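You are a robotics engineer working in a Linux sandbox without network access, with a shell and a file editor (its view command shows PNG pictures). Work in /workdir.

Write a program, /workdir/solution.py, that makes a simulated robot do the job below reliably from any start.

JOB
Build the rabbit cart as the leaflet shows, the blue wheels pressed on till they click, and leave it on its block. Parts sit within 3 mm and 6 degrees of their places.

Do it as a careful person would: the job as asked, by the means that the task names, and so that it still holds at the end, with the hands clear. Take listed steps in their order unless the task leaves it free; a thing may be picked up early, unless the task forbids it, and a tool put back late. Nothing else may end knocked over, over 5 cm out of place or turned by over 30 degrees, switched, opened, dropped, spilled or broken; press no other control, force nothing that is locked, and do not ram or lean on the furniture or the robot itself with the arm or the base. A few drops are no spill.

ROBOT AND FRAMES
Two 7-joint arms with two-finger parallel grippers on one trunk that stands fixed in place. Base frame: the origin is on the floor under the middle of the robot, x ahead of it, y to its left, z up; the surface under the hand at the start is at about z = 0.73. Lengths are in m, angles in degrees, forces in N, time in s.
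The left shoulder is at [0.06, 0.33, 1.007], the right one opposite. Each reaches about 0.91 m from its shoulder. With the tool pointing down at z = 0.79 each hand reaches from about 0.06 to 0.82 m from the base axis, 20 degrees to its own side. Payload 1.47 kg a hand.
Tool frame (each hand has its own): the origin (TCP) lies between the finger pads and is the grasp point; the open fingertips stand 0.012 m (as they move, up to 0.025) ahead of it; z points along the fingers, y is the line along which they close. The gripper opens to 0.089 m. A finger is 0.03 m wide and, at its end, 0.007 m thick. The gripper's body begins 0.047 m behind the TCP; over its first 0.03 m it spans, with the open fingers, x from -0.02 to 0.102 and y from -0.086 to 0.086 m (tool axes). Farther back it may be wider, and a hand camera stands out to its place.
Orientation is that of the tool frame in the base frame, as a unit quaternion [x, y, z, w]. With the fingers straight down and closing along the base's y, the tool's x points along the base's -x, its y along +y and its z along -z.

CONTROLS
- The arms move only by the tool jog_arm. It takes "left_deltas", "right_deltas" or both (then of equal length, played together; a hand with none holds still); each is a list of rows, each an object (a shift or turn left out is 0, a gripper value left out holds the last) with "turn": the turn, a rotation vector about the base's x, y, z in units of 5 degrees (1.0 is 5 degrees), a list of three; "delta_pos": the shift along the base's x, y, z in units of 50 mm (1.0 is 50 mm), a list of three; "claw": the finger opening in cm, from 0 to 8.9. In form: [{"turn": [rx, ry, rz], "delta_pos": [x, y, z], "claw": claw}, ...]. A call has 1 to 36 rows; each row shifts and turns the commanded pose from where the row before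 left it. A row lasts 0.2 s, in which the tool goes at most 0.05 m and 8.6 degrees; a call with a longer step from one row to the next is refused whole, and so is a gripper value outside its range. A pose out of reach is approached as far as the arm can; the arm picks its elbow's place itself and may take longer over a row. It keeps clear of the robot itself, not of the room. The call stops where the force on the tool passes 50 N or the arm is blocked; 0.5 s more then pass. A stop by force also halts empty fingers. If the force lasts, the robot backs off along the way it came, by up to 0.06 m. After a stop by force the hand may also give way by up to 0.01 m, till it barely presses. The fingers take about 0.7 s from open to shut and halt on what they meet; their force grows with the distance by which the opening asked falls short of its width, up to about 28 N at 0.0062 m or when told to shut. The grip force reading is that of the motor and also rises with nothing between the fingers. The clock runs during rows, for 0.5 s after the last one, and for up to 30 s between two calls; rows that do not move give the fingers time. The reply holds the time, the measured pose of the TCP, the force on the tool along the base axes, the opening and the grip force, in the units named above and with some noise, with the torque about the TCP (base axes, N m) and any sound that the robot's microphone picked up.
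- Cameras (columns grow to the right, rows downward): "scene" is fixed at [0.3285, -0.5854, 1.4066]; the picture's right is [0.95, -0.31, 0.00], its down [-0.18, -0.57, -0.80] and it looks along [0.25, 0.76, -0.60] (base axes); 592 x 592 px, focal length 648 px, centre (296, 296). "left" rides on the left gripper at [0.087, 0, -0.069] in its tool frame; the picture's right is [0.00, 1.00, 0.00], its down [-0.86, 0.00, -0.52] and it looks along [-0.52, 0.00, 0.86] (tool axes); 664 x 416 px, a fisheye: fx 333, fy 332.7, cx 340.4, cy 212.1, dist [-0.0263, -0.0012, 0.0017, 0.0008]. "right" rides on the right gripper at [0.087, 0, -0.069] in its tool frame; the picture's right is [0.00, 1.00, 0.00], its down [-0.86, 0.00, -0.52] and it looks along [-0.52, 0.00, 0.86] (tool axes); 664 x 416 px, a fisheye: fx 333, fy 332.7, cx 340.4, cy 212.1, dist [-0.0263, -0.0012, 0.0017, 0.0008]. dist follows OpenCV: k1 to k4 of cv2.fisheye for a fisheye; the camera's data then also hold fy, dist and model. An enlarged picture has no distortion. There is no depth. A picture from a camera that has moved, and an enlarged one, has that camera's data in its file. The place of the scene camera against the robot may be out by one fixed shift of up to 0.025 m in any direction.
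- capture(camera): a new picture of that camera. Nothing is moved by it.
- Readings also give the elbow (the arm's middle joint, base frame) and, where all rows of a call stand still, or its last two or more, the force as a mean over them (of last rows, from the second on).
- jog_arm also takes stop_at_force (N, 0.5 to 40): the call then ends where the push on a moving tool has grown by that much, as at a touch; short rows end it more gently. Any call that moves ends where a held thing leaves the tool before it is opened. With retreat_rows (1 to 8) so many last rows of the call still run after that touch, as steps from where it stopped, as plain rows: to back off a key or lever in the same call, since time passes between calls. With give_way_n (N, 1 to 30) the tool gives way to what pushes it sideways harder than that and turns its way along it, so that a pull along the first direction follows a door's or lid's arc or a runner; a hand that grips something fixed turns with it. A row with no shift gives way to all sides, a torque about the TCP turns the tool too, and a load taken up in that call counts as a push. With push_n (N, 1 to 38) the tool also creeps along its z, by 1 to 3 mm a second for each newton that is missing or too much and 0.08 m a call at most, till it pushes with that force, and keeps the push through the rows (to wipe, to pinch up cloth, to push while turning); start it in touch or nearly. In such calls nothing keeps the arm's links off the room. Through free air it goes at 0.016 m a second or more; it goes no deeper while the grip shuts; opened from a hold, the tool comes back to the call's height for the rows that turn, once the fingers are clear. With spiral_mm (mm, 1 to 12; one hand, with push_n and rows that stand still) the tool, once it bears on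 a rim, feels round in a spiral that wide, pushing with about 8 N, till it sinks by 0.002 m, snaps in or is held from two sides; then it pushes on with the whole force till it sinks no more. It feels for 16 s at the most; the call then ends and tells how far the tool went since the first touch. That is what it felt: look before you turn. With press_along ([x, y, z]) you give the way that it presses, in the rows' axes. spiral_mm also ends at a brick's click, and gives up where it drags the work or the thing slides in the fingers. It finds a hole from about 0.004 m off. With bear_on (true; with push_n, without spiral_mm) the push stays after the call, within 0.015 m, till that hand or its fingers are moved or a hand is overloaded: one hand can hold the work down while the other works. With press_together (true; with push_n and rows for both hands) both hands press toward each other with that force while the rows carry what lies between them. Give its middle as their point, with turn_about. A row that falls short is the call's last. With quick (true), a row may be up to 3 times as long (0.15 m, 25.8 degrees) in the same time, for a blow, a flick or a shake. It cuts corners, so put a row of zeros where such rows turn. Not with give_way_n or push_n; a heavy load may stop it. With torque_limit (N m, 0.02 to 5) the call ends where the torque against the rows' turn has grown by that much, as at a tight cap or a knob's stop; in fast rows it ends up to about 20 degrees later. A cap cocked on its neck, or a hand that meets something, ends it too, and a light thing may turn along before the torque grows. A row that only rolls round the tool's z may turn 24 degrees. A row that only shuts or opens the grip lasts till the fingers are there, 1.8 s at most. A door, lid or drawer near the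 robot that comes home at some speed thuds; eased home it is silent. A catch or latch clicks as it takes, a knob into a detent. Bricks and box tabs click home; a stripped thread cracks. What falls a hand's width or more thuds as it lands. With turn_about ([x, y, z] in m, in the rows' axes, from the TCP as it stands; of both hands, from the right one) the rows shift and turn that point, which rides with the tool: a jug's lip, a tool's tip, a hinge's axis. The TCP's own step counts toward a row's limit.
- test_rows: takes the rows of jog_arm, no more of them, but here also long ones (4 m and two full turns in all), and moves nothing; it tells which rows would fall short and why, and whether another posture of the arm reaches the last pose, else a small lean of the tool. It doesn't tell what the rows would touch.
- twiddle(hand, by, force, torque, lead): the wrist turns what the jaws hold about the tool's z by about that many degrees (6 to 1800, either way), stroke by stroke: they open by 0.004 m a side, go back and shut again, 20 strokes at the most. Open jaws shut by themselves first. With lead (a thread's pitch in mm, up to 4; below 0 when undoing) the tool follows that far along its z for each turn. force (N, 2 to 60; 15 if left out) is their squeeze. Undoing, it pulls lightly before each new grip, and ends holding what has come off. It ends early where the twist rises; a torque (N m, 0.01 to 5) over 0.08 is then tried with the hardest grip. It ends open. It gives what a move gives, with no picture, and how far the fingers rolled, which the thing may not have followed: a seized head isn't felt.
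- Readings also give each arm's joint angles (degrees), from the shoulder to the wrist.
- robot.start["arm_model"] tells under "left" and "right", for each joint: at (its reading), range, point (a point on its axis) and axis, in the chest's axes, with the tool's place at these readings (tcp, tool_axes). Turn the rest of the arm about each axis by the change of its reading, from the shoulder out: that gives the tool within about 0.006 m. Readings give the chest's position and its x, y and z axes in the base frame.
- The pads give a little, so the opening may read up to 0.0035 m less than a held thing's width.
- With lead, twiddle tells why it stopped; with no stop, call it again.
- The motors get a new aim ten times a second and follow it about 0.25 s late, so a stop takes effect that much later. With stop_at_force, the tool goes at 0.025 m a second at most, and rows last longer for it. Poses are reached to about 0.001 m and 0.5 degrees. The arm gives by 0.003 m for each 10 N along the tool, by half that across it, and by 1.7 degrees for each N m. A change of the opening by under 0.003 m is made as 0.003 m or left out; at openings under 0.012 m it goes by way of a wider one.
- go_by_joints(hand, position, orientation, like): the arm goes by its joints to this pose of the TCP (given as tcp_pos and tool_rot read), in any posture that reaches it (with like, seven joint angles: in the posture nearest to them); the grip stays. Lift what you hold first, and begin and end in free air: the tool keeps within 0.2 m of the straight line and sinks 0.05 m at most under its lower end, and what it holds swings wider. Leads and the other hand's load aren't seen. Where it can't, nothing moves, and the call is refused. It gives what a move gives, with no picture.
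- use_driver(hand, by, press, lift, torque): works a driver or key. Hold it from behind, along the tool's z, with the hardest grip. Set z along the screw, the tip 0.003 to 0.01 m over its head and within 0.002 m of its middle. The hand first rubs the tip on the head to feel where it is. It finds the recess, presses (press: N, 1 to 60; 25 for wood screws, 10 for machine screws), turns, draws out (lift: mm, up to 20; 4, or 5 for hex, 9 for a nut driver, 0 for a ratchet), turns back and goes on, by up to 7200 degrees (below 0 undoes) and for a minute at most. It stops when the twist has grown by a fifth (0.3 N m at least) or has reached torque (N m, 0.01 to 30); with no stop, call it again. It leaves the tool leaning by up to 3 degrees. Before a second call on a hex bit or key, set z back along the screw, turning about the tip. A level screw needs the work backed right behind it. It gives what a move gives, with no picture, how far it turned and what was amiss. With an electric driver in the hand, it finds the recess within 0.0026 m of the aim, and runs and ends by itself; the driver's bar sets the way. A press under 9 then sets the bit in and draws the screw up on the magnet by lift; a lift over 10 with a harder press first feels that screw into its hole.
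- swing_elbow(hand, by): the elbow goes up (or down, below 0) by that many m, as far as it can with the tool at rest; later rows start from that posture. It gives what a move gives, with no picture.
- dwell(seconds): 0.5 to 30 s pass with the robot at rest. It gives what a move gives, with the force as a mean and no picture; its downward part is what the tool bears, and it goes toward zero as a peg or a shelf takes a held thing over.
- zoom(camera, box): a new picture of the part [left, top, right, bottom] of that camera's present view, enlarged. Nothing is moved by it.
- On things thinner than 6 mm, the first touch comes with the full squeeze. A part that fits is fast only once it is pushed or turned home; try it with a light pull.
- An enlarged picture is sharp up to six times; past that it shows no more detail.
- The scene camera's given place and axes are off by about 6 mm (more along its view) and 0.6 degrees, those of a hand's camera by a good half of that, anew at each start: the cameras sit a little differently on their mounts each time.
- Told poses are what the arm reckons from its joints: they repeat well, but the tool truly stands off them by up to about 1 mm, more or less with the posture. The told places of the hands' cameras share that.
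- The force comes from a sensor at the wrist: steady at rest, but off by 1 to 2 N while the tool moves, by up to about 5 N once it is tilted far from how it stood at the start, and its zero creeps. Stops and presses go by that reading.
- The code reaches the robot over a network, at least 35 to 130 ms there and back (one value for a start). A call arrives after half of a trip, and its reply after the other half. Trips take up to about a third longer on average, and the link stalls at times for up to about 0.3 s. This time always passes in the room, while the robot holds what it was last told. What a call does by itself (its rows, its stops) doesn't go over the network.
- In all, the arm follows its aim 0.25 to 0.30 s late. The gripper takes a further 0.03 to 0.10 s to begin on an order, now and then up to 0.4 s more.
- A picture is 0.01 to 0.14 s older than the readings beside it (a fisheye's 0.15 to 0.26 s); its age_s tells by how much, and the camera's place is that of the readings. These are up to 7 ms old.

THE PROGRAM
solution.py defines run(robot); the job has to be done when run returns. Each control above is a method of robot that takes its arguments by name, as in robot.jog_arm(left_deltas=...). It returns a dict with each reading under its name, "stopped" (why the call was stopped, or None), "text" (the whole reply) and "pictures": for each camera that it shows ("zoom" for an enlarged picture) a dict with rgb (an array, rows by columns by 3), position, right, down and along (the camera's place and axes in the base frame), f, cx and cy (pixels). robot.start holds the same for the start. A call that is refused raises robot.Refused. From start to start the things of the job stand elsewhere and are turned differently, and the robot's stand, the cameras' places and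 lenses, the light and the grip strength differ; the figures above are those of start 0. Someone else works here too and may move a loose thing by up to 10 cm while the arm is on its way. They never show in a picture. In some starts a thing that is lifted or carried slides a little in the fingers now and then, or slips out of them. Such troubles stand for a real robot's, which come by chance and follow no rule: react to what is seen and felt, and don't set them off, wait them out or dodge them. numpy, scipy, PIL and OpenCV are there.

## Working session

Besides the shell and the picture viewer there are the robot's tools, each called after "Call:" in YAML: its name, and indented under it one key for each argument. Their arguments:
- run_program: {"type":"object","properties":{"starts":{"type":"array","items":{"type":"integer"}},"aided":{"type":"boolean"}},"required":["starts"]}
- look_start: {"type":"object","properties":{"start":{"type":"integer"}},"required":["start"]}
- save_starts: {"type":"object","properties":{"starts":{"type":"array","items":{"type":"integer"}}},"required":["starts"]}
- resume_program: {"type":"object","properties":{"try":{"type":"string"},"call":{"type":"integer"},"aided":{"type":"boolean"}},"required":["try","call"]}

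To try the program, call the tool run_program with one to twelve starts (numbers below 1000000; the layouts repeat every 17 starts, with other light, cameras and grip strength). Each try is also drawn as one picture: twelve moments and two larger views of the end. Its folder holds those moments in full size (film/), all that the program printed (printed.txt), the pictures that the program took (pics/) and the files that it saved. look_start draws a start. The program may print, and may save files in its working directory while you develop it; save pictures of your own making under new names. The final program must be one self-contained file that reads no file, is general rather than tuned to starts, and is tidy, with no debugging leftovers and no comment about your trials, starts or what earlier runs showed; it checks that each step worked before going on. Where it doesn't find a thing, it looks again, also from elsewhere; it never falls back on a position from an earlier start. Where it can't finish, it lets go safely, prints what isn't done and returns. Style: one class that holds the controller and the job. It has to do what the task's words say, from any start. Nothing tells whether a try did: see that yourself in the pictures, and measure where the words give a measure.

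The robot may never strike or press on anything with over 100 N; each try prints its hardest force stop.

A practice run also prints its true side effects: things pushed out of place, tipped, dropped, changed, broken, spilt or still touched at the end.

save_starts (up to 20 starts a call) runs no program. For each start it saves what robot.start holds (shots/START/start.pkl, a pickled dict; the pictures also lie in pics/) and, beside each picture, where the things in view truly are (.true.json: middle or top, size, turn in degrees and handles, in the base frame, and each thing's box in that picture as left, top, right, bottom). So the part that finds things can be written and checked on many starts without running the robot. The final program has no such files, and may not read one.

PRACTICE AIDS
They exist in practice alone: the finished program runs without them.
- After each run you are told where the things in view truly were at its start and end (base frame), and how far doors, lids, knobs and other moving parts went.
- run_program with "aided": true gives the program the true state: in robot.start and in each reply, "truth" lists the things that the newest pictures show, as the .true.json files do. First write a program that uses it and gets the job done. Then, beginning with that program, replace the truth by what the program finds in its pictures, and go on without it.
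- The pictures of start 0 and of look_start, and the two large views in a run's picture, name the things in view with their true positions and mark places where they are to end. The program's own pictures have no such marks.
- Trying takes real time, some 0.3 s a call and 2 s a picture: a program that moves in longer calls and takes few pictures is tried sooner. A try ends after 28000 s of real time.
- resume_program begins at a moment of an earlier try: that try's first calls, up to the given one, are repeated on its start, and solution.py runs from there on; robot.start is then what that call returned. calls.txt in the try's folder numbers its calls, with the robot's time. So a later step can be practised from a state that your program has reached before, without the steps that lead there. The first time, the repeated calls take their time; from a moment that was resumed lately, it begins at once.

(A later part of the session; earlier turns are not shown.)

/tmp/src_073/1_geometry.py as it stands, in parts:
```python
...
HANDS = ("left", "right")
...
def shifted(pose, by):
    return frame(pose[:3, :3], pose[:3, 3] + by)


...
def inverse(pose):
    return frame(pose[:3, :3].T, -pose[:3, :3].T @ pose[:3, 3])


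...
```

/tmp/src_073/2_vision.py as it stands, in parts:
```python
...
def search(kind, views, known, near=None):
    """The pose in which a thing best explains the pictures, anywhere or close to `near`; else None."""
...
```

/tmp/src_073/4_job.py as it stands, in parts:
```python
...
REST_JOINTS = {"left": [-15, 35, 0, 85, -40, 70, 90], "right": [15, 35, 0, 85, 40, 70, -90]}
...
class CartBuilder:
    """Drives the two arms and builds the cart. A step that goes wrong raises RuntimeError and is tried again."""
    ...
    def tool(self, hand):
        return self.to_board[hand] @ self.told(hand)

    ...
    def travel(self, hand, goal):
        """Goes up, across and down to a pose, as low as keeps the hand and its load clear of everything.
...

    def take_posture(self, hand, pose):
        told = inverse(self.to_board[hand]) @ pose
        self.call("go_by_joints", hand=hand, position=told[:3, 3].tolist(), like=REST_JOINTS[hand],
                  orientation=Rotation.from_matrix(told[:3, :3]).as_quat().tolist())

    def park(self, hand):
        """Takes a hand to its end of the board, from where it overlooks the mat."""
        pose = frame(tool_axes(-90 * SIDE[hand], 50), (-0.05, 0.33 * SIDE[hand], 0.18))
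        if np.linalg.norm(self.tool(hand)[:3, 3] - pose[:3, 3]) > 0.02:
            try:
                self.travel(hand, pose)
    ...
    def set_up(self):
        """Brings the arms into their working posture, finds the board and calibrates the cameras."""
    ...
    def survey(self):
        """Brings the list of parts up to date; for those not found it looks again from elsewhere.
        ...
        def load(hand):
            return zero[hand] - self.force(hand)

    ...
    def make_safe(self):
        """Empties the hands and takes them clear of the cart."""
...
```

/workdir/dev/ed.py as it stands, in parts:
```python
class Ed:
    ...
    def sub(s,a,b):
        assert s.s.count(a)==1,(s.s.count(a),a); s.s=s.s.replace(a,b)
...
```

View /tmp/ends073.png

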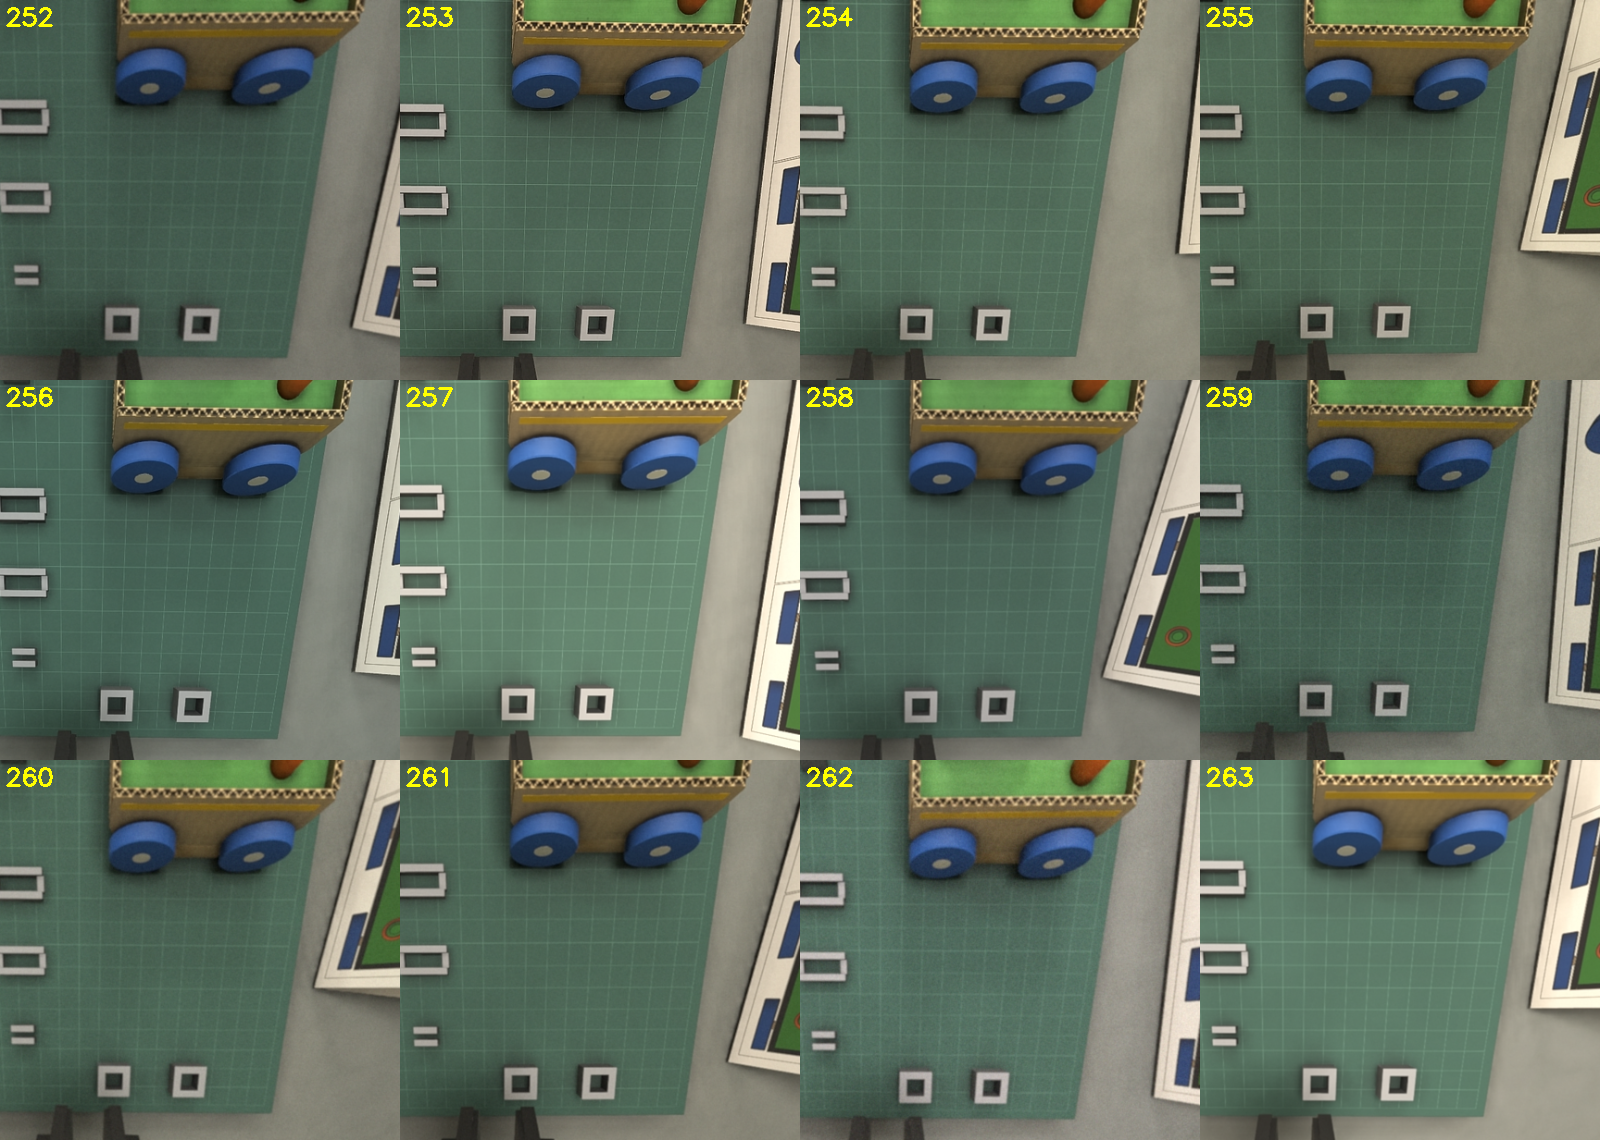

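Call:
run_program:
  starts: [264,265,266,267,268,269,270,271,272,273,274,275]

```text
start 264: the program ran to its end; ended at 577 s after 384 calls; force stops 0; side effects: none; picture: runs/074_start264/film.png
truly, at the start (base frame, m): red wheel axle middle [0.41, 0.205, 0.775], turned 90.0 degrees; wooden carrot middle [0.5, -0.24, 0.787], turned -90.0 degrees; red wheel axle middle [0.41, 0.06, 0.775], turned 90.0 degrees; wooden carrot middle [0.575, -0.24, 0.787], turned -90.0 degrees; rabbit driver middle [0.411, -0.195, 0.796], turned -90.0 degrees; blue wheel middle [0.41, -0.061, 0.775], turned -64.0 degrees; blue wheel middle [0.41, -0.126, 0.775], turned -64.0 degrees; cart body middle [0.56, 0.0, 0.798], turned -90.0 degrees; cart board middle [0.515, 0.0, 0.757], turned -90.0 degrees
truly, at the end (base frame, m): red wheel axle middle [0.515, 0.001, 0.78], turned -171.0 degrees; wooden carrot middle [0.598, -0.014, 0.833], turned -80.0 degrees; red wheel axle middle [0.604, 0.002, 0.78], turned -174.0 degrees; wooden carrot middle [0.597, 0.016, 0.833], turned -100.0 degrees; rabbit driver middle [0.53, -0.001, 0.846], turned -89.0 degrees; blue wheel middle [0.605, -0.044, 0.78], turned 1.0 degrees; blue wheel middle [0.516, -0.045, 0.78], turned 1.0 degrees; cart body middle [0.56, 0.0, 0.798], turned -89.0 degrees; cart board middle [0.515, 0.0, 0.757], turned -90.0 degrees
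Mishap: the wheel has slid too far in the fingers.
The rabbit cart is built.

start 265: the program ran to its end; ended at 22 s after 14 calls; force stops 0; side effects: none; picture: runs/074_start265/film.png
truly, at the start (base frame, m): red wheel axle middle [0.41, 0.105, 0.775], turned 90.0 degrees; wooden carrot middle [0.5, -0.34, 0.787], turned -90.0 degrees; red wheel axle middle [0.41, -0.04, 0.775], turned 90.0 degrees; wooden carrot middle [0.575, -0.34, 0.787], turned -90.0 degrees; rabbit driver middle [0.411, -0.295, 0.796], turned -90.0 degrees; blue wheel middle [0.41, -0.161, 0.775], turned -64.0 degrees; blue wheel middle [0.41, -0.226, 0.775], turned -64.0 degrees; cart body middle [0.56, -0.1, 0.798], turned -90.0 degrees; cart board middle [0.515, -0.1, 0.757], turned -90.0 degrees
truly, at the end (base frame, m): red wheel axle middle [0.41, 0.105, 0.775], turned 90.0 degrees; wooden carrot middle [0.5, -0.34, 0.787], turned -90.0 degrees; red wheel axle middle [0.41, -0.04, 0.775], turned 90.0 degrees; wooden carrot middle [0.575, -0.34, 0.787], turned -90.0 degrees; rabbit driver middle [0.411, -0.295, 0.796], turned -90.0 degrees; blue wheel middle [0.41, -0.161, 0.775], turned -64.0 degrees; blue wheel middle [0.41, -0.226, 0.775], turned -64.0 degrees; cart body middle [0.56, -0.1, 0.798], turned -90.0 degrees; cart board middle [0.515, -0.1, 0.757], turned -90.0 degrees; cart leaflet middle [0.839, 0.002, 0.863], turned -80.0 degrees
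Stopped: it found no way there; nothing moved.
Not done: the rear axle, the front axle, the rear blue wheel, the front blue wheel, the cart in the middle of its block, the rabbit, the first carrot, the second carrot.

start 266: the program ran to its end; ended at 502 s after 351 calls; force stops 0; side effects: none; picture: runs/074_start266/film.png
truly, at the start (base frame, m): red wheel axle middle [0.41, 0.155, 0.775], turned 90.0 degrees; wooden carrot middle [0.5, -0.29, 0.787], turned -90.0 degrees; red wheel axle middle [0.41, 0.01, 0.775], turned 90.0 degrees; wooden carrot middle [0.575, -0.29, 0.787], turned -90.0 degrees; rabbit driver middle [0.411, -0.245, 0.796], turned -90.0 degrees; blue wheel middle [0.41, -0.111, 0.775], turned -64.0 degrees; blue wheel middle [0.41, -0.176, 0.775], turned -64.0 degrees; cart body middle [0.56, -0.05, 0.798], turned -90.0 degrees
truly, at the end (base frame, m): red wheel axle middle [0.514, -0.048, 0.78], turned -170.0 degrees; wooden carrot middle [0.598, -0.065, 0.833], turned -90.0 degrees; red wheel axle middle [0.605, -0.049, 0.78], turned -177.0 degrees; wooden carrot middle [0.598, -0.035, 0.833], turned -100.0 degrees; rabbit driver middle [0.531, -0.05, 0.846], turned -90.0 degrees; blue wheel middle [0.606, -0.095, 0.78], turned -179.0 degrees; blue wheel middle [0.515, -0.094, 0.78], turned 0.0 degrees; cart body middle [0.56, -0.05, 0.798], turned -90.0 degrees; cart board middle [0.515, -0.05, 0.757], turned -90.0 degrees
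The rabbit cart is built.

start 267: the program ran to its end; ended at 520 s after 339 calls; force stops 0; side effects: none; picture: runs/074_start267/film.png
truly, at the start (base frame, m): red wheel axle middle [0.51, 0.255, 0.775], turned 90.0 degrees; wooden carrot middle [0.6, -0.19, 0.787], turned -90.0 degrees; red wheel axle middle [0.51, 0.11, 0.775], turned 90.0 degrees; wooden carrot middle [0.675, -0.19, 0.787], turned -90.0 degrees; rabbit driver middle [0.511, -0.145, 0.796], turned -90.0 degrees; blue wheel middle [0.51, -0.011, 0.775], turned -64.0 degrees; blue wheel middle [0.51, -0.076, 0.775], turned -64.0 degrees; cart body middle [0.66, 0.05, 0.798], turned -90.0 degrees; cart board middle [0.615, 0.05, 0.757], turned -90.0 degrees
truly, at the end (base frame, m): red wheel axle middle [0.614, 0.052, 0.78], turned -173.0 degrees; wooden carrot middle [0.698, 0.035, 0.833], turned -80.0 degrees; red wheel axle middle [0.705, 0.052, 0.78], turned -171.0 degrees; wooden carrot middle [0.698, 0.065, 0.833], turned -90.0 degrees; rabbit driver middle [0.631, 0.05, 0.846], turned -90.0 degrees; blue wheel middle [0.705, 0.006, 0.78], turned 1.0 degrees; blue wheel middle [0.614, 0.006, 0.78], turned 180.0 degrees; cart body middle [0.66, 0.05, 0.798], turned -90.0 degrees; cart board middle [0.615, 0.05, 0.757], turned -90.0 degrees; cart leaflet middle [0.926, 0.132, 0.863], turned -97.0 degrees
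The rabbit cart is built.

start 268: the program ran to its end; ended at 491 s after 318 calls; force stops 0; side effects: none; picture: runs/074_start268/film.png
truly, at the start (base frame, m): red wheel axle middle [0.46, 0.205, 0.775], turned 90.0 degrees; wooden carrot middle [0.55, -0.24, 0.787], turned -90.0 degrees; red wheel axle middle [0.46, 0.06, 0.775], turned 90.0 degrees; wooden carrot middle [0.625, -0.24, 0.787], turned -90.0 degrees; rabbit driver middle [0.461, -0.195, 0.796], turned -90.0 degrees; blue wheel middle [0.46, -0.061, 0.775], turned -64.0 degrees; blue wheel middle [0.46, -0.126, 0.775], turned -64.0 degrees; cart body middle [0.61, 0.0, 0.798], turned -90.0 degrees; cart board middle [0.565, 0.0, 0.757], turned -90.0 degrees
truly, at the end (base frame, m): red wheel axle middle [0.566, 0.002, 0.78], turned -169.0 degrees; wooden carrot middle [0.649, -0.015, 0.833], turned -89.0 degrees; red wheel axle middle [0.655, 0.002, 0.78], turned -175.0 degrees; wooden carrot middle [0.648, 0.016, 0.833], turned -100.0 degrees; rabbit driver middle [0.581, 0.0, 0.846], turned -90.0 degrees; blue wheel middle [0.656, -0.044, 0.78], turned 180.0 degrees; blue wheel middle [0.566, -0.044, 0.78], turned 180.0 degrees; cart body middle [0.61, 0.0, 0.798], turned -90.0 degrees; cart board middle [0.565, 0.0, 0.757], turned -90.0 degrees
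The rabbit cart is built.

start 269: the program ran to its end; ended at 478 s after 335 calls; force stops 0; side effects: none; picture: runs/074_start269/film.png
truly, at the start (base frame, m): red wheel axle middle [0.46, 0.155, 0.775], turned 90.0 degrees; wooden carrot middle [0.55, -0.29, 0.787], turned -90.0 degrees; red wheel axle middle [0.46, 0.01, 0.775], turned 90.0 degrees; wooden carrot middle [0.625, -0.29, 0.787], turned -90.0 degrees; rabbit driver middle [0.461, -0.245, 0.796], turned -90.0 degrees; blue wheel middle [0.46, -0.111, 0.775], turned -64.0 degrees; blue wheel middle [0.46, -0.176, 0.775], turned -64.0 degrees; cart body middle [0.61, -0.05, 0.798], turned -90.0 degrees; cart board middle [0.565, -0.05, 0.757], turned -90.0 degrees
truly, at the end (base frame, m): red wheel axle middle [0.565, -0.048, 0.78], turned -164.0 degrees; wooden carrot middle [0.647, -0.034, 0.833], turned -100.0 degrees; red wheel axle middle [0.654, -0.048, 0.78], turned -169.0 degrees; wooden carrot middle [0.647, -0.064, 0.833], turned -70.0 degrees; rabbit driver middle [0.58, -0.05, 0.846], turned -90.0 degrees; blue wheel middle [0.655, -0.094, 0.78], turned 1.0 degrees; blue wheel middle [0.565, -0.094, 0.78], turned -180.0 degrees; cart body middle [0.609, -0.05, 0.798], turned -89.0 degrees; cart board middle [0.565, -0.05, 0.757], turned -90.0 degrees
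The rabbit cart is built.

start 270: the program ran to its end; ended at 474 s after 321 calls; force stops 0; side effects: none; picture: runs/074_start270/film.png
truly, at the start (base frame, m): red wheel axle middle [0.41, 0.205, 0.775], turned 90.0 degrees; wooden carrot middle [0.5, -0.24, 0.787], turned -90.0 degrees; red wheel axle middle [0.41, 0.06, 0.775], turned 90.0 degrees; wooden carrot middle [0.575, -0.24, 0.787], turned -90.0 degrees; rabbit driver middle [0.411, -0.195, 0.796], turned -90.0 degrees; blue wheel middle [0.41, -0.061, 0.775], turned -64.0 degrees; blue wheel middle [0.41, -0.126, 0.775], turned -64.0 degrees; cart body middle [0.56, 0.0, 0.798], turned -90.0 degrees; cart board middle [0.515, 0.0, 0.757], turned -90.0 degrees
truly, at the end (base frame, m): red wheel axle middle [0.515, 0.001, 0.78], turned -172.0 degrees; wooden carrot middle [0.598, -0.015, 0.833], turned -90.0 degrees; red wheel axle middle [0.605, 0.002, 0.78], turned -171.0 degrees; wooden carrot middle [0.598, 0.014, 0.833], turned -90.0 degrees; rabbit driver middle [0.531, 0.0, 0.846], turned -89.0 degrees; blue wheel middle [0.605, -0.044, 0.78], turned 2.0 degrees; blue wheel middle [0.515, -0.045, 0.78], turned 1.0 degrees; cart body middle [0.56, 0.0, 0.798], turned -90.0 degrees; cart board middle [0.515, 0.0, 0.757], turned -90.0 degrees
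The rabbit cart is built.

start 271: the program ran to its end; ended at 494 s after 344 calls; force stops 0; side effects: none; picture: runs/074_start271/film.png
truly, at the start (base frame, m): red wheel axle middle [0.46, 0.255, 0.775], turned 90.0 degrees; wooden carrot middle [0.55, -0.19, 0.787], turned -90.0 degrees; red wheel axle middle [0.46, 0.11, 0.775], turned 90.0 degrees; wooden carrot middle [0.625, -0.19, 0.787], turned -90.0 degrees; rabbit driver middle [0.461, -0.145, 0.796], turned -90.0 degrees; blue wheel middle [0.46, -0.011, 0.775], turned -64.0 degrees; blue wheel middle [0.46, -0.076, 0.775], turned -64.0 degrees; cart body middle [0.61, 0.05, 0.798], turned -90.0 degrees; cart board middle [0.565, 0.05, 0.757], turned -90.0 degrees
truly, at the end (base frame, m): red wheel axle middle [0.563, 0.051, 0.78], turned -171.0 degrees; wooden carrot middle [0.647, 0.064, 0.833], turned -90.0 degrees; red wheel axle middle [0.653, 0.051, 0.78], turned -177.0 degrees; wooden carrot middle [0.646, 0.035, 0.833], turned -80.0 degrees; rabbit driver middle [0.579, 0.05, 0.846], turned -89.0 degrees; blue wheel middle [0.653, 0.005, 0.78], turned 180.0 degrees; blue wheel middle [0.563, 0.005, 0.78], turned -1.0 degrees; cart body middle [0.609, 0.05, 0.798], turned -90.0 degrees; cart board middle [0.565, 0.05, 0.757], turned -90.0 degrees
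The rabbit cart is built.

start 272: the program ran to its end; ended at 514 s after 342 calls; force stops 0; side effects: none; picture: runs/074_start272/film.png
truly, at the start (base frame, m): red wheel axle middle [0.51, 0.255, 0.775], turned 90.0 degrees; wooden carrot middle [0.6, -0.19, 0.787], turned -90.0 degrees; red wheel axle middle [0.51, 0.11, 0.775], turned 90.0 degrees; wooden carrot middle [0.675, -0.19, 0.787], turned -90.0 degrees; rabbit driver middle [0.511, -0.145, 0.796], turned -90.0 degrees; blue wheel middle [0.51, -0.011, 0.775], turned -64.0 degrees; blue wheel middle [0.51, -0.076, 0.775], turned -64.0 degrees; cart body middle [0.66, 0.05, 0.798], turned -90.0 degrees
truly, at the end (base frame, m): red wheel axle middle [0.615, 0.05, 0.78], turned 173.0 degrees; wooden carrot middle [0.698, 0.035, 0.833], turned -90.0 degrees; red wheel axle middle [0.705, 0.052, 0.78], turned -177.0 degrees; wooden carrot middle [0.698, 0.065, 0.833], turned -90.0 degrees; rabbit driver middle [0.63, 0.05, 0.846], turned -90.0 degrees; blue wheel middle [0.704, 0.006, 0.78], turned 179.0 degrees; blue wheel middle [0.615, 0.004, 0.78], turned -180.0 degrees; cart body middle [0.66, 0.05, 0.798], turned -90.0 degrees; cart board middle [0.615, 0.05, 0.757], turned -90.0 degrees
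The rabbit cart is built.

start 273: the program ran to its end; ended at 477 s after 333 calls; force stops 0; side effects: none; picture: runs/074_start273/film.png
truly, at the start (base frame, m): red wheel axle middle [0.51, 0.105, 0.775], turned 90.0 degrees; wooden carrot middle [0.6, -0.34, 0.787], turned -90.0 degrees; red wheel axle middle [0.51, -0.04, 0.775], turned 90.0 degrees; wooden carrot middle [0.675, -0.34, 0.787], turned -90.0 degrees; rabbit driver middle [0.511, -0.295, 0.796], turned -90.0 degrees; blue wheel middle [0.51, -0.161, 0.775], turned -64.0 degrees; blue wheel middle [0.51, -0.226, 0.775], turned -64.0 degrees
truly, at the end (base frame, m): red wheel axle middle [0.614, -0.099, 0.78], turned -170.0 degrees; wooden carrot middle [0.697, -0.114, 0.833], turned -81.0 degrees; red wheel axle middle [0.704, -0.098, 0.78], turned -172.0 degrees; wooden carrot middle [0.697, -0.085, 0.833], turned -100.0 degrees; rabbit driver middle [0.63, -0.101, 0.846], turned -90.0 degrees; blue wheel middle [0.705, -0.144, 0.78], turned 1.0 degrees; blue wheel middle [0.615, -0.145, 0.78], turned 0.0 degrees; cart body middle [0.659, -0.1, 0.798], turned -89.0 degrees; cart board middle [0.615, -0.1, 0.757], turned -90.0 degrees
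The rabbit cart is built.

start 274: the program ran to its end; ended at 483 s after 346 calls; force stops 0; side effects: none; picture: runs/074_start274/film.png
truly, at the start (base frame, m): red wheel axle middle [0.61, 0.205, 0.775], turned 90.0 degrees; wooden carrot middle [0.7, -0.24, 0.787], turned -90.0 degrees; red wheel axle middle [0.61, 0.06, 0.775], turned 90.0 degrees; wooden carrot middle [0.775, -0.24, 0.787], turned -90.0 degrees; rabbit driver middle [0.611, -0.195, 0.796], turned -90.0 degrees; blue wheel middle [0.61, -0.061, 0.775], turned -64.0 degrees; blue wheel middle [0.61, -0.126, 0.775], turned -64.0 degrees
truly, at the end (base frame, m): red wheel axle middle [0.714, 0.002, 0.78], turned -169.0 degrees; wooden carrot middle [0.797, -0.015, 0.833], turned -80.0 degrees; red wheel axle middle [0.804, 0.001, 0.78], turned 0.0 degrees; wooden carrot middle [0.797, 0.015, 0.833], turned -110.0 degrees; rabbit driver middle [0.73, 0.001, 0.846], turned -90.0 degrees; blue wheel middle [0.804, -0.045, 0.78], turned 0.0 degrees; blue wheel middle [0.714, -0.044, 0.78], turned 180.0 degrees; cart body middle [0.759, 0.0, 0.798], turned -90.0 degrees; cart board middle [0.715, 0.0, 0.757], turned -90.0 degrees
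The rabbit cart is built.

start 275: the program ran to its end; ended at 504 s after 349 calls; force stops 0; side effects: none; picture: runs/074_start275/film.png
truly, at the start (base frame, m): red wheel axle middle [0.56, 0.255, 0.775], turned 90.0 degrees; wooden carrot middle [0.65, -0.19, 0.787], turned -90.0 degrees; red wheel axle middle [0.56, 0.11, 0.775], turned 90.0 degrees; wooden carrot middle [0.725, -0.19, 0.787], turned -90.0 degrees; rabbit driver middle [0.561, -0.145, 0.796], turned -90.0 degrees; blue wheel middle [0.56, -0.011, 0.775], turned -64.0 degrees; blue wheel middle [0.56, -0.076, 0.775], turned -64.0 degrees; cart body middle [0.71, 0.05, 0.798], turned -90.0 degrees; cart board middle [0.665, 0.05, 0.757], turned -90.0 degrees
truly, at the end (base frame, m): red wheel axle middle [0.665, 0.051, 0.78], turned -177.0 degrees; wooden carrot middle [0.748, 0.035, 0.833], turned -80.0 degrees; red wheel axle middle [0.755, 0.051, 0.78], turned -173.0 degrees; wooden carrot middle [0.748, 0.065, 0.833], turned -100.0 degrees; rabbit driver middle [0.681, 0.05, 0.846], turned -90.0 degrees; blue wheel middle [0.755, 0.005, 0.78], turned 0.0 degrees; blue wheel middle [0.665, 0.005, 0.78], turned 180.0 degrees; cart body middle [0.71, 0.05, 0.798], turned -90.0 degrees; cart board middle [0.665, 0.05, 0.757], turned -90.0 degrees
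The rabbit cart is built.
```

```bash
cd /workdir; cat runs/074_start265/calls.txt; ls runs/074_start265/pics; cd runs/074_start265; python - <<'E'
import glob,json,numpy as np
for f in sorted(glob.glob('pics/*.json')):
    j=json.load(open(f)); print(f, np.round(j['position'],3), np.round(j['along'],2), np.round(j['right'],2))
E
cd /workdir; for s in 248 264 266; do echo $s; head -24 runs/0*_start$s/calls.txt | awk '{printf "%s:%s:%s ", $1,$2,$4}'; echo; done
```

```text
1 2.8 s go_by_joints
2 4.5 s jog_arm
3 7.0 s go_by_joints
4 8.7 s jog_arm
5 8.8 s zoom
6 9.3 s zoom
7 12.0 s jog_arm
8 13.0 s go_by_joints
9 14.5 s jog_arm
10 17.6 s jog_arm
11 17.7 s zoom
12 18.4 s zoom
13 21.6 s jog_arm
000_left.json
000_left.png
000_right.json
000_right.png
000_scene.json
000_scene.png
006_zoom.json
006_zoom.png
007_zoom.json
007_zoom.png
013_zoom.json
013_zoom.png
014_zoom.json
014_zoom.png
pics/000_left.json [0.36  0.125 1.124] [ 0.52  0.   -0.86] [-0.  1.  0.]
pics/000_right.json [ 0.277 -0.286  1.18 ] [ 0.52  0.   -0.86] [-0.  1.  0.]
pics/000_scene.json [ 0.382 -0.644  1.556] [ 0.06  0.61 -0.79] [ 0.99 -0.1   0.  ]
pics/006_zoom.json [0.5   0.279 1.109] [ 0.   -0.16 -0.99] [-1. -0. -0.]
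pics/007_zoom.json [ 0.499 -0.279  1.109] [ 0.    0.16 -0.99] [1. 0. 0.]
pics/013_zoom.json [0.533 0.035 0.994] [-0.01 -0.23 -0.97] [-1.    0.    0.01]
pics/014_zoom.json [0.533 0.035 0.994] [-0.01 -0.23 -0.97] [-1.    0.    0.01]
248
1:3.4:go_by_joints 2:5.7:jog_arm 3:8.2:go_by_joints 4:9.8:jog_arm 5:9.9:zoom 6:10.2:zoom 7:12.8:jog_arm 8:13.8:go_by_joints 9:15.1:jog_arm 10:18.1:jog_arm 11:18.2:zoom 12:18.8:zoom 13:21.8:jog_arm 14:27.7:go_by_joints 15:29.1:jog_arm 16:30.3:jog_arm 17:32.7:jog_arm 18:32.7:zoom 19:33.1:zoom 20:36.3:jog_arm 21:37.1:go_by_joints 22:38.3:jog_arm 23:39.5:jog_arm 24:39.5:zoom 
264
1:2.6:go_by_joints 2:4.3:jog_arm 3:6.6:go_by_joints 4:8.2:jog_arm 5:8.4:zoom 6:8.8:zoom 7:10.9:jog_arm 8:12.0:go_by_joints 9:13.2:jog_arm 10:15.7:jog_arm 11:15.8:zoom 12:16.3:zoom 13:19.7:jog_arm 14:20.6:go_by_joints 15:21.8:jog_arm 16:23.3:jog_arm 17:25.7:jog_arm 18:25.8:zoom 19:26.3:zoom 20:29.4:jog_arm 21:30.3:go_by_joints 22:31.8:jog_arm 23:33.0:jog_arm 24:33.1:zoom 
266
1:2.8:go_by_joints 2:4.4:jog_arm 3:6.7:go_by_joints 4:8.3:jog_arm 5:8.4:zoom 6:8.9:zoom 7:11.2:jog_arm 8:12.1:go_by_joints 9:13.3:jog_arm 10:15.9:jog_arm 11:16.0:zoom 12:16.4:zoom 13:19.6:jog_arm 14:20.5:go_by_joints 15:21.7:jog_arm 16:22.9:jog_arm 17:25.3:jog_arm 18:25.4:zoom 19:25.9:zoom 20:29.1:jog_arm 21:30.0:go_by_joints 22:31.2:jog_arm 23:32.4:jog_arm 24:32.5:zoom 
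```

View /workdir/runs/074_start265/film.png

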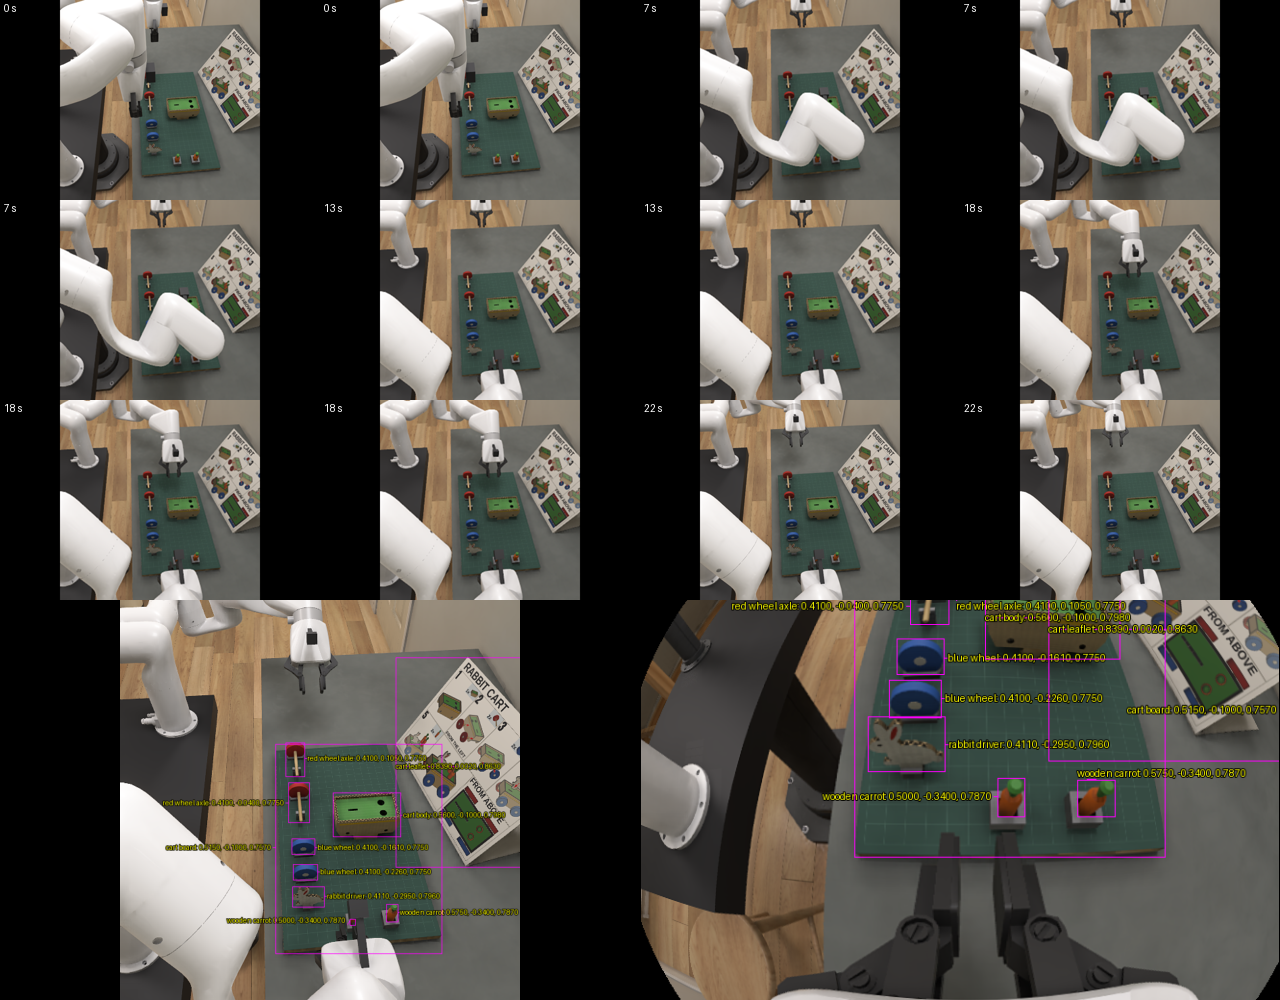

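```bash
cd /workdir; cp solution.py /tmp/solution_073.py; cat > solution.py <<'E'
import numpy as np
LIKE = [-15, 35, 0, 85, -40, 70, 90]
def run(robot):
    s = dict(robot.start)
    def show(tag, r):
        s.update(r); print(tag, 't', r['clock'], r['left_tcp_pos'], r['left_joint angles'], 'elbow', r['left_elbow'], r.get('stopped'))
    show('start', s)
    p0, q = list(s['left_tcp_pos']), list(s['left_tool_rot'])
    def go(tag, p):
        try: show(tag, robot.go_by_joints(hand='left', position=[float(v) for v in p], orientation=q, like=LIKE)); return True
        except robot.Refused as e: print(tag, 'REFUSED', e); return False
    for tag, d in (('same', (0, 0, 0)), ('same2', (0, 0, 0)), ('up7', (0, 0, .07)), ('up7out', (0.03, .07, .07)), ('up15', (0, 0, .15))):
        if go(tag, np.add(p0, d)): break
    go('back', p0)
E
```

```text
(no output)
```

Call:
resume_program:
  try: "074_start265"
  call: 13

```text
start 265: the program ran to its end; ended at 28 s after 2 calls; force stops 0; side effects: none; picture: runs/075_start265/film.png
truly, at the start (base frame, m): red wheel axle middle [0.41, 0.105, 0.775], turned 90.0 degrees; wooden carrot middle [0.5, -0.34, 0.787], turned -90.0 degrees; red wheel axle middle [0.41, -0.04, 0.775], turned 90.0 degrees; wooden carrot middle [0.575, -0.34, 0.787], turned -90.0 degrees; rabbit driver middle [0.411, -0.295, 0.796], turned -90.0 degrees; blue wheel middle [0.41, -0.161, 0.775], turned -64.0 degrees; blue wheel middle [0.41, -0.226, 0.775], turned -64.0 degrees; cart body middle [0.56, -0.1, 0.798], turned -90.0 degrees; cart board middle [0.515, -0.1, 0.757], turned -90.0 degrees
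truly, at the end (base frame, m): red wheel axle middle [0.41, 0.105, 0.775], turned 90.0 degrees; wooden carrot middle [0.5, -0.34, 0.787], turned -90.0 degrees; red wheel axle middle [0.41, -0.04, 0.775], turned 90.0 degrees; wooden carrot middle [0.575, -0.34, 0.787], turned -90.0 degrees; rabbit driver middle [0.411, -0.295, 0.796], turned -90.0 degrees; blue wheel middle [0.41, -0.161, 0.775], turned -64.0 degrees; blue wheel middle [0.41, -0.226, 0.775], turned -64.0 degrees; cart body middle [0.56, -0.1, 0.798], turned -90.0 degrees; cart board middle [0.515, -0.1, 0.757], turned -90.0 degrees; cart leaflet middle [0.839, 0.002, 0.863], turned -80.0 degrees
start t 21.6 [0.4648, 0.2305, 0.9308] [89.5, -97.9, -80.1, 134.0, -51.6, 68.2, -50.4] elbow [0.109, 0.6218, 0.976] None
same t 27.6 [0.4652, 0.2303, 0.931] [-90.0, 99.1, 100.4, 133.8, -52.7, 69.3, -49.5] elbow [0.111, 0.621, 0.97] None
back t 28.4 [0.4647, 0.2303, 0.931] [-90.1, 99.1, 100.4, 133.9, -52.7, 69.3, -49.5] elbow [0.111, 0.621, 0.97] None
```

```bash
cd /workdir; cp /tmp/solution_073.py solution.py; cat runs/075_start265/printed.txt; python - <<'E'
import glob,re,collections
# long posture changes per layout
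c=collections.defaultdict(list)
for f in sorted(glob.glob('runs/0[67]*_start*/calls.txt')):
    s=int(re.search(r'start(\d+)',f).group(1)); t=0
    for l in open(f):
        a=l.split()
        if len(a)<4 or not a[0].isdigit(): continue
        if a[3]=='go_by_joints' and int(a[0])>4 and float(a[1])-t>3.0: c[s%17].append((s,int(a[0]),round(float(a[1])-t,1)))
        t=float(a[1])
for k in sorted(c): print(k,len(c[k]),c[k][:12])
E
```

```text
start t 21.6 [0.4648, 0.2305, 0.9308] [89.5, -97.9, -80.1, 134.0, -51.6, 68.2, -50.4] elbow [0.109, 0.6218, 0.976] None
same t 27.6 [0.4652, 0.2303, 0.931] [-90.0, 99.1, 100.4, 133.8, -52.7, 69.3, -49.5] elbow [0.111, 0.621, 0.97] None
back t 28.4 [0.4647, 0.2303, 0.931] [-90.1, 99.1, 100.4, 133.9, -52.7, 69.3, -49.5] elbow [0.111, 0.621, 0.97] None
0 5 [(204, 323, 4.9), (221, 322, 5.2), (238, 319, 5.7), (255, 316, 5.6), (272, 326, 6.2)]
2 5 [(206, 14, 5.9), (223, 14, 5.8), (240, 14, 5.7), (257, 14, 5.8), (274, 14, 5.8)]
3 5 [(207, 28, 5.8), (224, 28, 6.1), (241, 28, 5.7), (258, 28, 6.1), (275, 28, 6.0)]
4 5 [(208, 315, 6.2), (225, 28, 5.7), (242, 28, 5.9), (242, 28, 6.1), (259, 28, 6.0)]
5 6 [(192, 14, 6.3), (209, 14, 6.2), (226, 14, 6.2), (243, 14, 6.2), (243, 14, 6.4), (260, 14, 6.3)]
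6 6 [(193, 14, 5.8), (210, 14, 6.0), (227, 14, 5.8), (244, 14, 5.7), (244, 14, 5.8), (261, 14, 5.9)]
7 8 [(194, 14, 6.0), (211, 14, 6.1), (228, 14, 6.2), (245, 14, 6.1), (245, 14, 6.1), (245, 14, 6.1), (245, 14, 6.1), (262, 14, 6.2)]
8 1 [(263, 329, 3.2)]
9 2 [(196, 331, 3.2), (213, 327, 3.1)]
10 5 [(197, 14, 6.0), (214, 14, 5.9), (231, 14, 6.0), (248, 14, 5.9), (265, 14, 6.0)]
11 4 [(198, 321, 3.3), (215, 322, 3.1), (249, 308, 3.2), (249, 284, 3.2)]
12 6 [(199, 262, 5.5), (216, 331, 5.3), (233, 334, 5.9), (250, 337, 5.6), (250, 320, 6.3), (267, 323, 5.3)]
13 2 [(217, 354, 3.3), (251, 337, 3.7)]
14 7 [(201, 14, 5.3), (218, 14, 5.4), (218, 323, 3.1), (235, 14, 5.3), (235, 324, 3.1), (252, 14, 5.3), (269, 14, 5.3)]
15 3 [(202, 368, 3.1), (219, 313, 3.1), (253, 320, 3.1)]
16 1 [(271, 338, 5.4)]
```

```bash
cd /workdir; python - <<'E'
exec(open('/workdir/dev/ed.py').read())
with Ed('/workdir/src/4_job.py') as e:
    e.sub('''    def take_posture(self, hand, pose):
        told = inverse(self.to_board[hand]) @ pose
        self.call("go_by_joints", hand=hand, position=told[:3, 3].tolist(), like=REST_JOINTS[hand],
                  orientation=Rotation.from_matrix(told[:3, :3]).as_quat().tolist())
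''', '''    def take_posture(self, hand, pose):
        """Goes to a pose, or a little above it, with the joints near their rest; failing that, in any posture."""
        for lift in (0, 0.005, 0.015, 0.04):
            told = inverse(self.to_board[hand]) @ shifted(pose, lift * Z)
            with suppress(self.robot.Refused):
                self.call("go_by_joints", hand=hand, position=told[:3, 3].tolist(), like=REST_JOINTS[hand],
                          orientation=Rotation.from_matrix(told[:3, :3]).as_quat().tolist())
                return
        self.travel(hand, pose)
''')
E
./mk.sh; awk 'length>120' solution.py; cp solution.py /tmp/solution_076.py; cat >> solution.py <<'E'


def run(robot):
    b = CartBuilder(robot); real = b.call; n = [0]
    def call(control, **k):
        if control == "go_by_joints":
            n[0] += 1
            if 3 <= n[0] <= 5 or 7 <= n[0] <= 10: print('refuse', n[0], k['hand']); raise robot.Refused('forced')
        r = real(control, **k)
        if control == "go_by_joints": print('went', n[0], k['hand'], r['clock'])
        return r
    b.call = call
    b.set_up(); b.make_safe(); b.survey()
    print(len(b.parts), [np.round(b.tool(h)[:3, 3], 3) for h in HANDS])
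E
```

```text
(no output)
```

Call:
resume_program:
  try: "074_start265"
  call: 1

```text
start 265: the program crashed; ended at 3 s after 0 calls; force stops 0; side effects: none; picture: runs/076_start265/film.png
truly, at the start (base frame, m): red wheel axle middle [0.41, 0.105, 0.775], turned 90.0 degrees; wooden carrot middle [0.5, -0.34, 0.787], turned -90.0 degrees; red wheel axle middle [0.41, -0.04, 0.775], turned 90.0 degrees; wooden carrot middle [0.575, -0.34, 0.787], turned -90.0 degrees; rabbit driver middle [0.411, -0.295, 0.796], turned -90.0 degrees; blue wheel middle [0.41, -0.161, 0.775], turned -64.0 degrees; blue wheel middle [0.41, -0.226, 0.775], turned -64.0 degrees; cart body middle [0.56, -0.1, 0.798], turned -90.0 degrees; cart board middle [0.515, -0.1, 0.757], turned -90.0 degrees
truly, at the end (base frame, m): red wheel axle middle [0.41, 0.105, 0.775], turned 90.0 degrees; wooden carrot middle [0.5, -0.34, 0.787], turned -90.0 degrees; red wheel axle middle [0.41, -0.04, 0.775], turned 90.0 degrees; wooden carrot middle [0.575, -0.34, 0.787], turned -90.0 degrees; rabbit driver middle [0.411, -0.295, 0.796], turned -90.0 degrees; blue wheel middle [0.41, -0.161, 0.775], turned -64.0 degrees; blue wheel middle [0.41, -0.226, 0.775], turned -64.0 degrees; cart body middle [0.56, -0.1, 0.798], turned -90.0 degrees; cart board middle [0.515, -0.1, 0.757], turned -90.0 degrees
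Traceback (most recent call last):
  File "solution.py", line 1702, in run
    b = CartBuilder(robot); real = b.call; n = [0]
  File "solution.py", line 822, in __init__
    picture = robot.start["pictures"][hand]
              ~~~~~~~~~~~~~~~~~~~~~~~^^^^^^
KeyError: 'left'
```

```bash
cd /workdir; cp /tmp/solution_076.py solution.py; rm -rf /tmp/src_076; cp -r src /tmp/src_076; cat runs/076_start265/printed.txt; md5sum solution.py; diff solution.py /tmp/solution_073.py
```

```text
Traceback (most recent call last):
  File "solution.py", line 1702, in run
    b = CartBuilder(robot); real = b.call; n = [0]
  File "solution.py", line 822, in __init__
    picture = robot.start["pictures"][hand]
              ~~~~~~~~~~~~~~~~~~~~~~~^^^^^^
KeyError: 'left'
b663e43989078de2b449a50460794a4b  solution.py
970,977c970,972
<         """Goes to a pose, or a little above it, with the joints near their rest; failing that, in any posture."""
<         for lift in (0, 0.005, 0.015, 0.04):
<             told = inverse(self.to_board[hand]) @ shifted(pose, lift * Z)
<             with suppress(self.robot.Refused):
<                 self.call("go_by_joints", hand=hand, position=told[:3, 3].tolist(), like=REST_JOINTS[hand],
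<                           orientation=Rotation.from_matrix(told[:3, :3]).as_quat().tolist())
<                 return
<         self.travel(hand, pose)
---
>         told = inverse(self.to_board[hand]) @ pose
>         self.call("go_by_joints", hand=hand, position=told[:3, 3].tolist(), like=REST_JOINTS[hand],
>                   orientation=Rotation.from_matrix(told[:3, :3]).as_quat().tolist())
```

```bash
cd /workdir; cat >> solution.py <<'E'


def run(robot):
    robot.start["pictures"] = {h: robot.capture(camera=h)["pictures"][h] for h in HANDS}
    b = CartBuilder(robot); real = b.call; n = [0]
    def call(control, **k):
        if control == "go_by_joints":
            n[0] += 1
            if 3 <= n[0] <= 5 or 7 <= n[0] <= 10: print('refuse', n[0], k['hand']); raise robot.Refused('forced')
        r = real(control, **k)
        if control == "go_by_joints": print('went', n[0], k['hand'], r['clock'])
        return r
    b.call = call
    b.set_up(); b.make_safe(); b.survey()
    print(len(b.parts), [np.round(b.tool(h)[:3, 3], 3) for h in HANDS])
E
```

```text
(no output)
```

Call:
resume_program:
  try: "074_start265"
  call: 1

```text
start 265: the program ran to its end; ended at 57 s after 36 calls; force stops 0; side effects: none; picture: runs/077_start265/film.png
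truly, at the start (base frame, m): red wheel axle middle [0.41, 0.105, 0.775], turned 90.0 degrees; wooden carrot middle [0.5, -0.34, 0.787], turned -90.0 degrees; red wheel axle middle [0.41, -0.04, 0.775], turned 90.0 degrees; wooden carrot middle [0.575, -0.34, 0.787], turned -90.0 degrees; rabbit driver middle [0.411, -0.295, 0.796], turned -90.0 degrees; blue wheel middle [0.41, -0.161, 0.775], turned -64.0 degrees; blue wheel middle [0.41, -0.226, 0.775], turned -64.0 degrees; cart body middle [0.56, -0.1, 0.798], turned -90.0 degrees; cart board middle [0.515, -0.1, 0.757], turned -90.0 degrees
truly, at the end (base frame, m): red wheel axle middle [0.41, 0.105, 0.775], turned 90.0 degrees; wooden carrot middle [0.5, -0.34, 0.787], turned -90.0 degrees; red wheel axle middle [0.41, -0.04, 0.775], turned 90.0 degrees; wooden carrot middle [0.575, -0.34, 0.787], turned -90.0 degrees; rabbit driver middle [0.411, -0.295, 0.796], turned -90.0 degrees; blue wheel middle [0.41, -0.161, 0.775], turned -64.0 degrees; blue wheel middle [0.41, -0.226, 0.775], turned -64.0 degrees; cart body middle [0.56, -0.1, 0.798], turned -90.0 degrees; cart board middle [0.515, -0.1, 0.757], turned -90.0 degrees; cart leaflet middle [0.839, 0.002, 0.863], turned -80.0 degrees
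went 1 right 5.7
went 2 left 8.2
refuse 3 right
refuse 4 right
refuse 5 right
went 6 right 14.2
refuse 7 left
refuse 8 left
refuse 9 left
refuse 10 left
went 11 right 34.8
went 12 left 48.9
went 13 right 56.6
8 [array([-0.05,  0.33,  0.18]), array([-0.049, -0.33 ,  0.181])]
```

```bash
cd /workdir; cp /tmp/solution_076.py solution.py; cat runs/077_start265/printed.txt; md5sum solution.py
```

```text
went 1 right 5.7
went 2 left 8.2
refuse 3 right
refuse 4 right
refuse 5 right
went 6 right 14.2
refuse 7 left
refuse 8 left
refuse 9 left
refuse 10 left
went 11 right 34.8
went 12 left 48.9
went 13 right 56.6
8 [array([-0.05,  0.33,  0.18]), array([-0.049, -0.33 ,  0.181])]
b663e43989078de2b449a50460794a4b  solution.py
```

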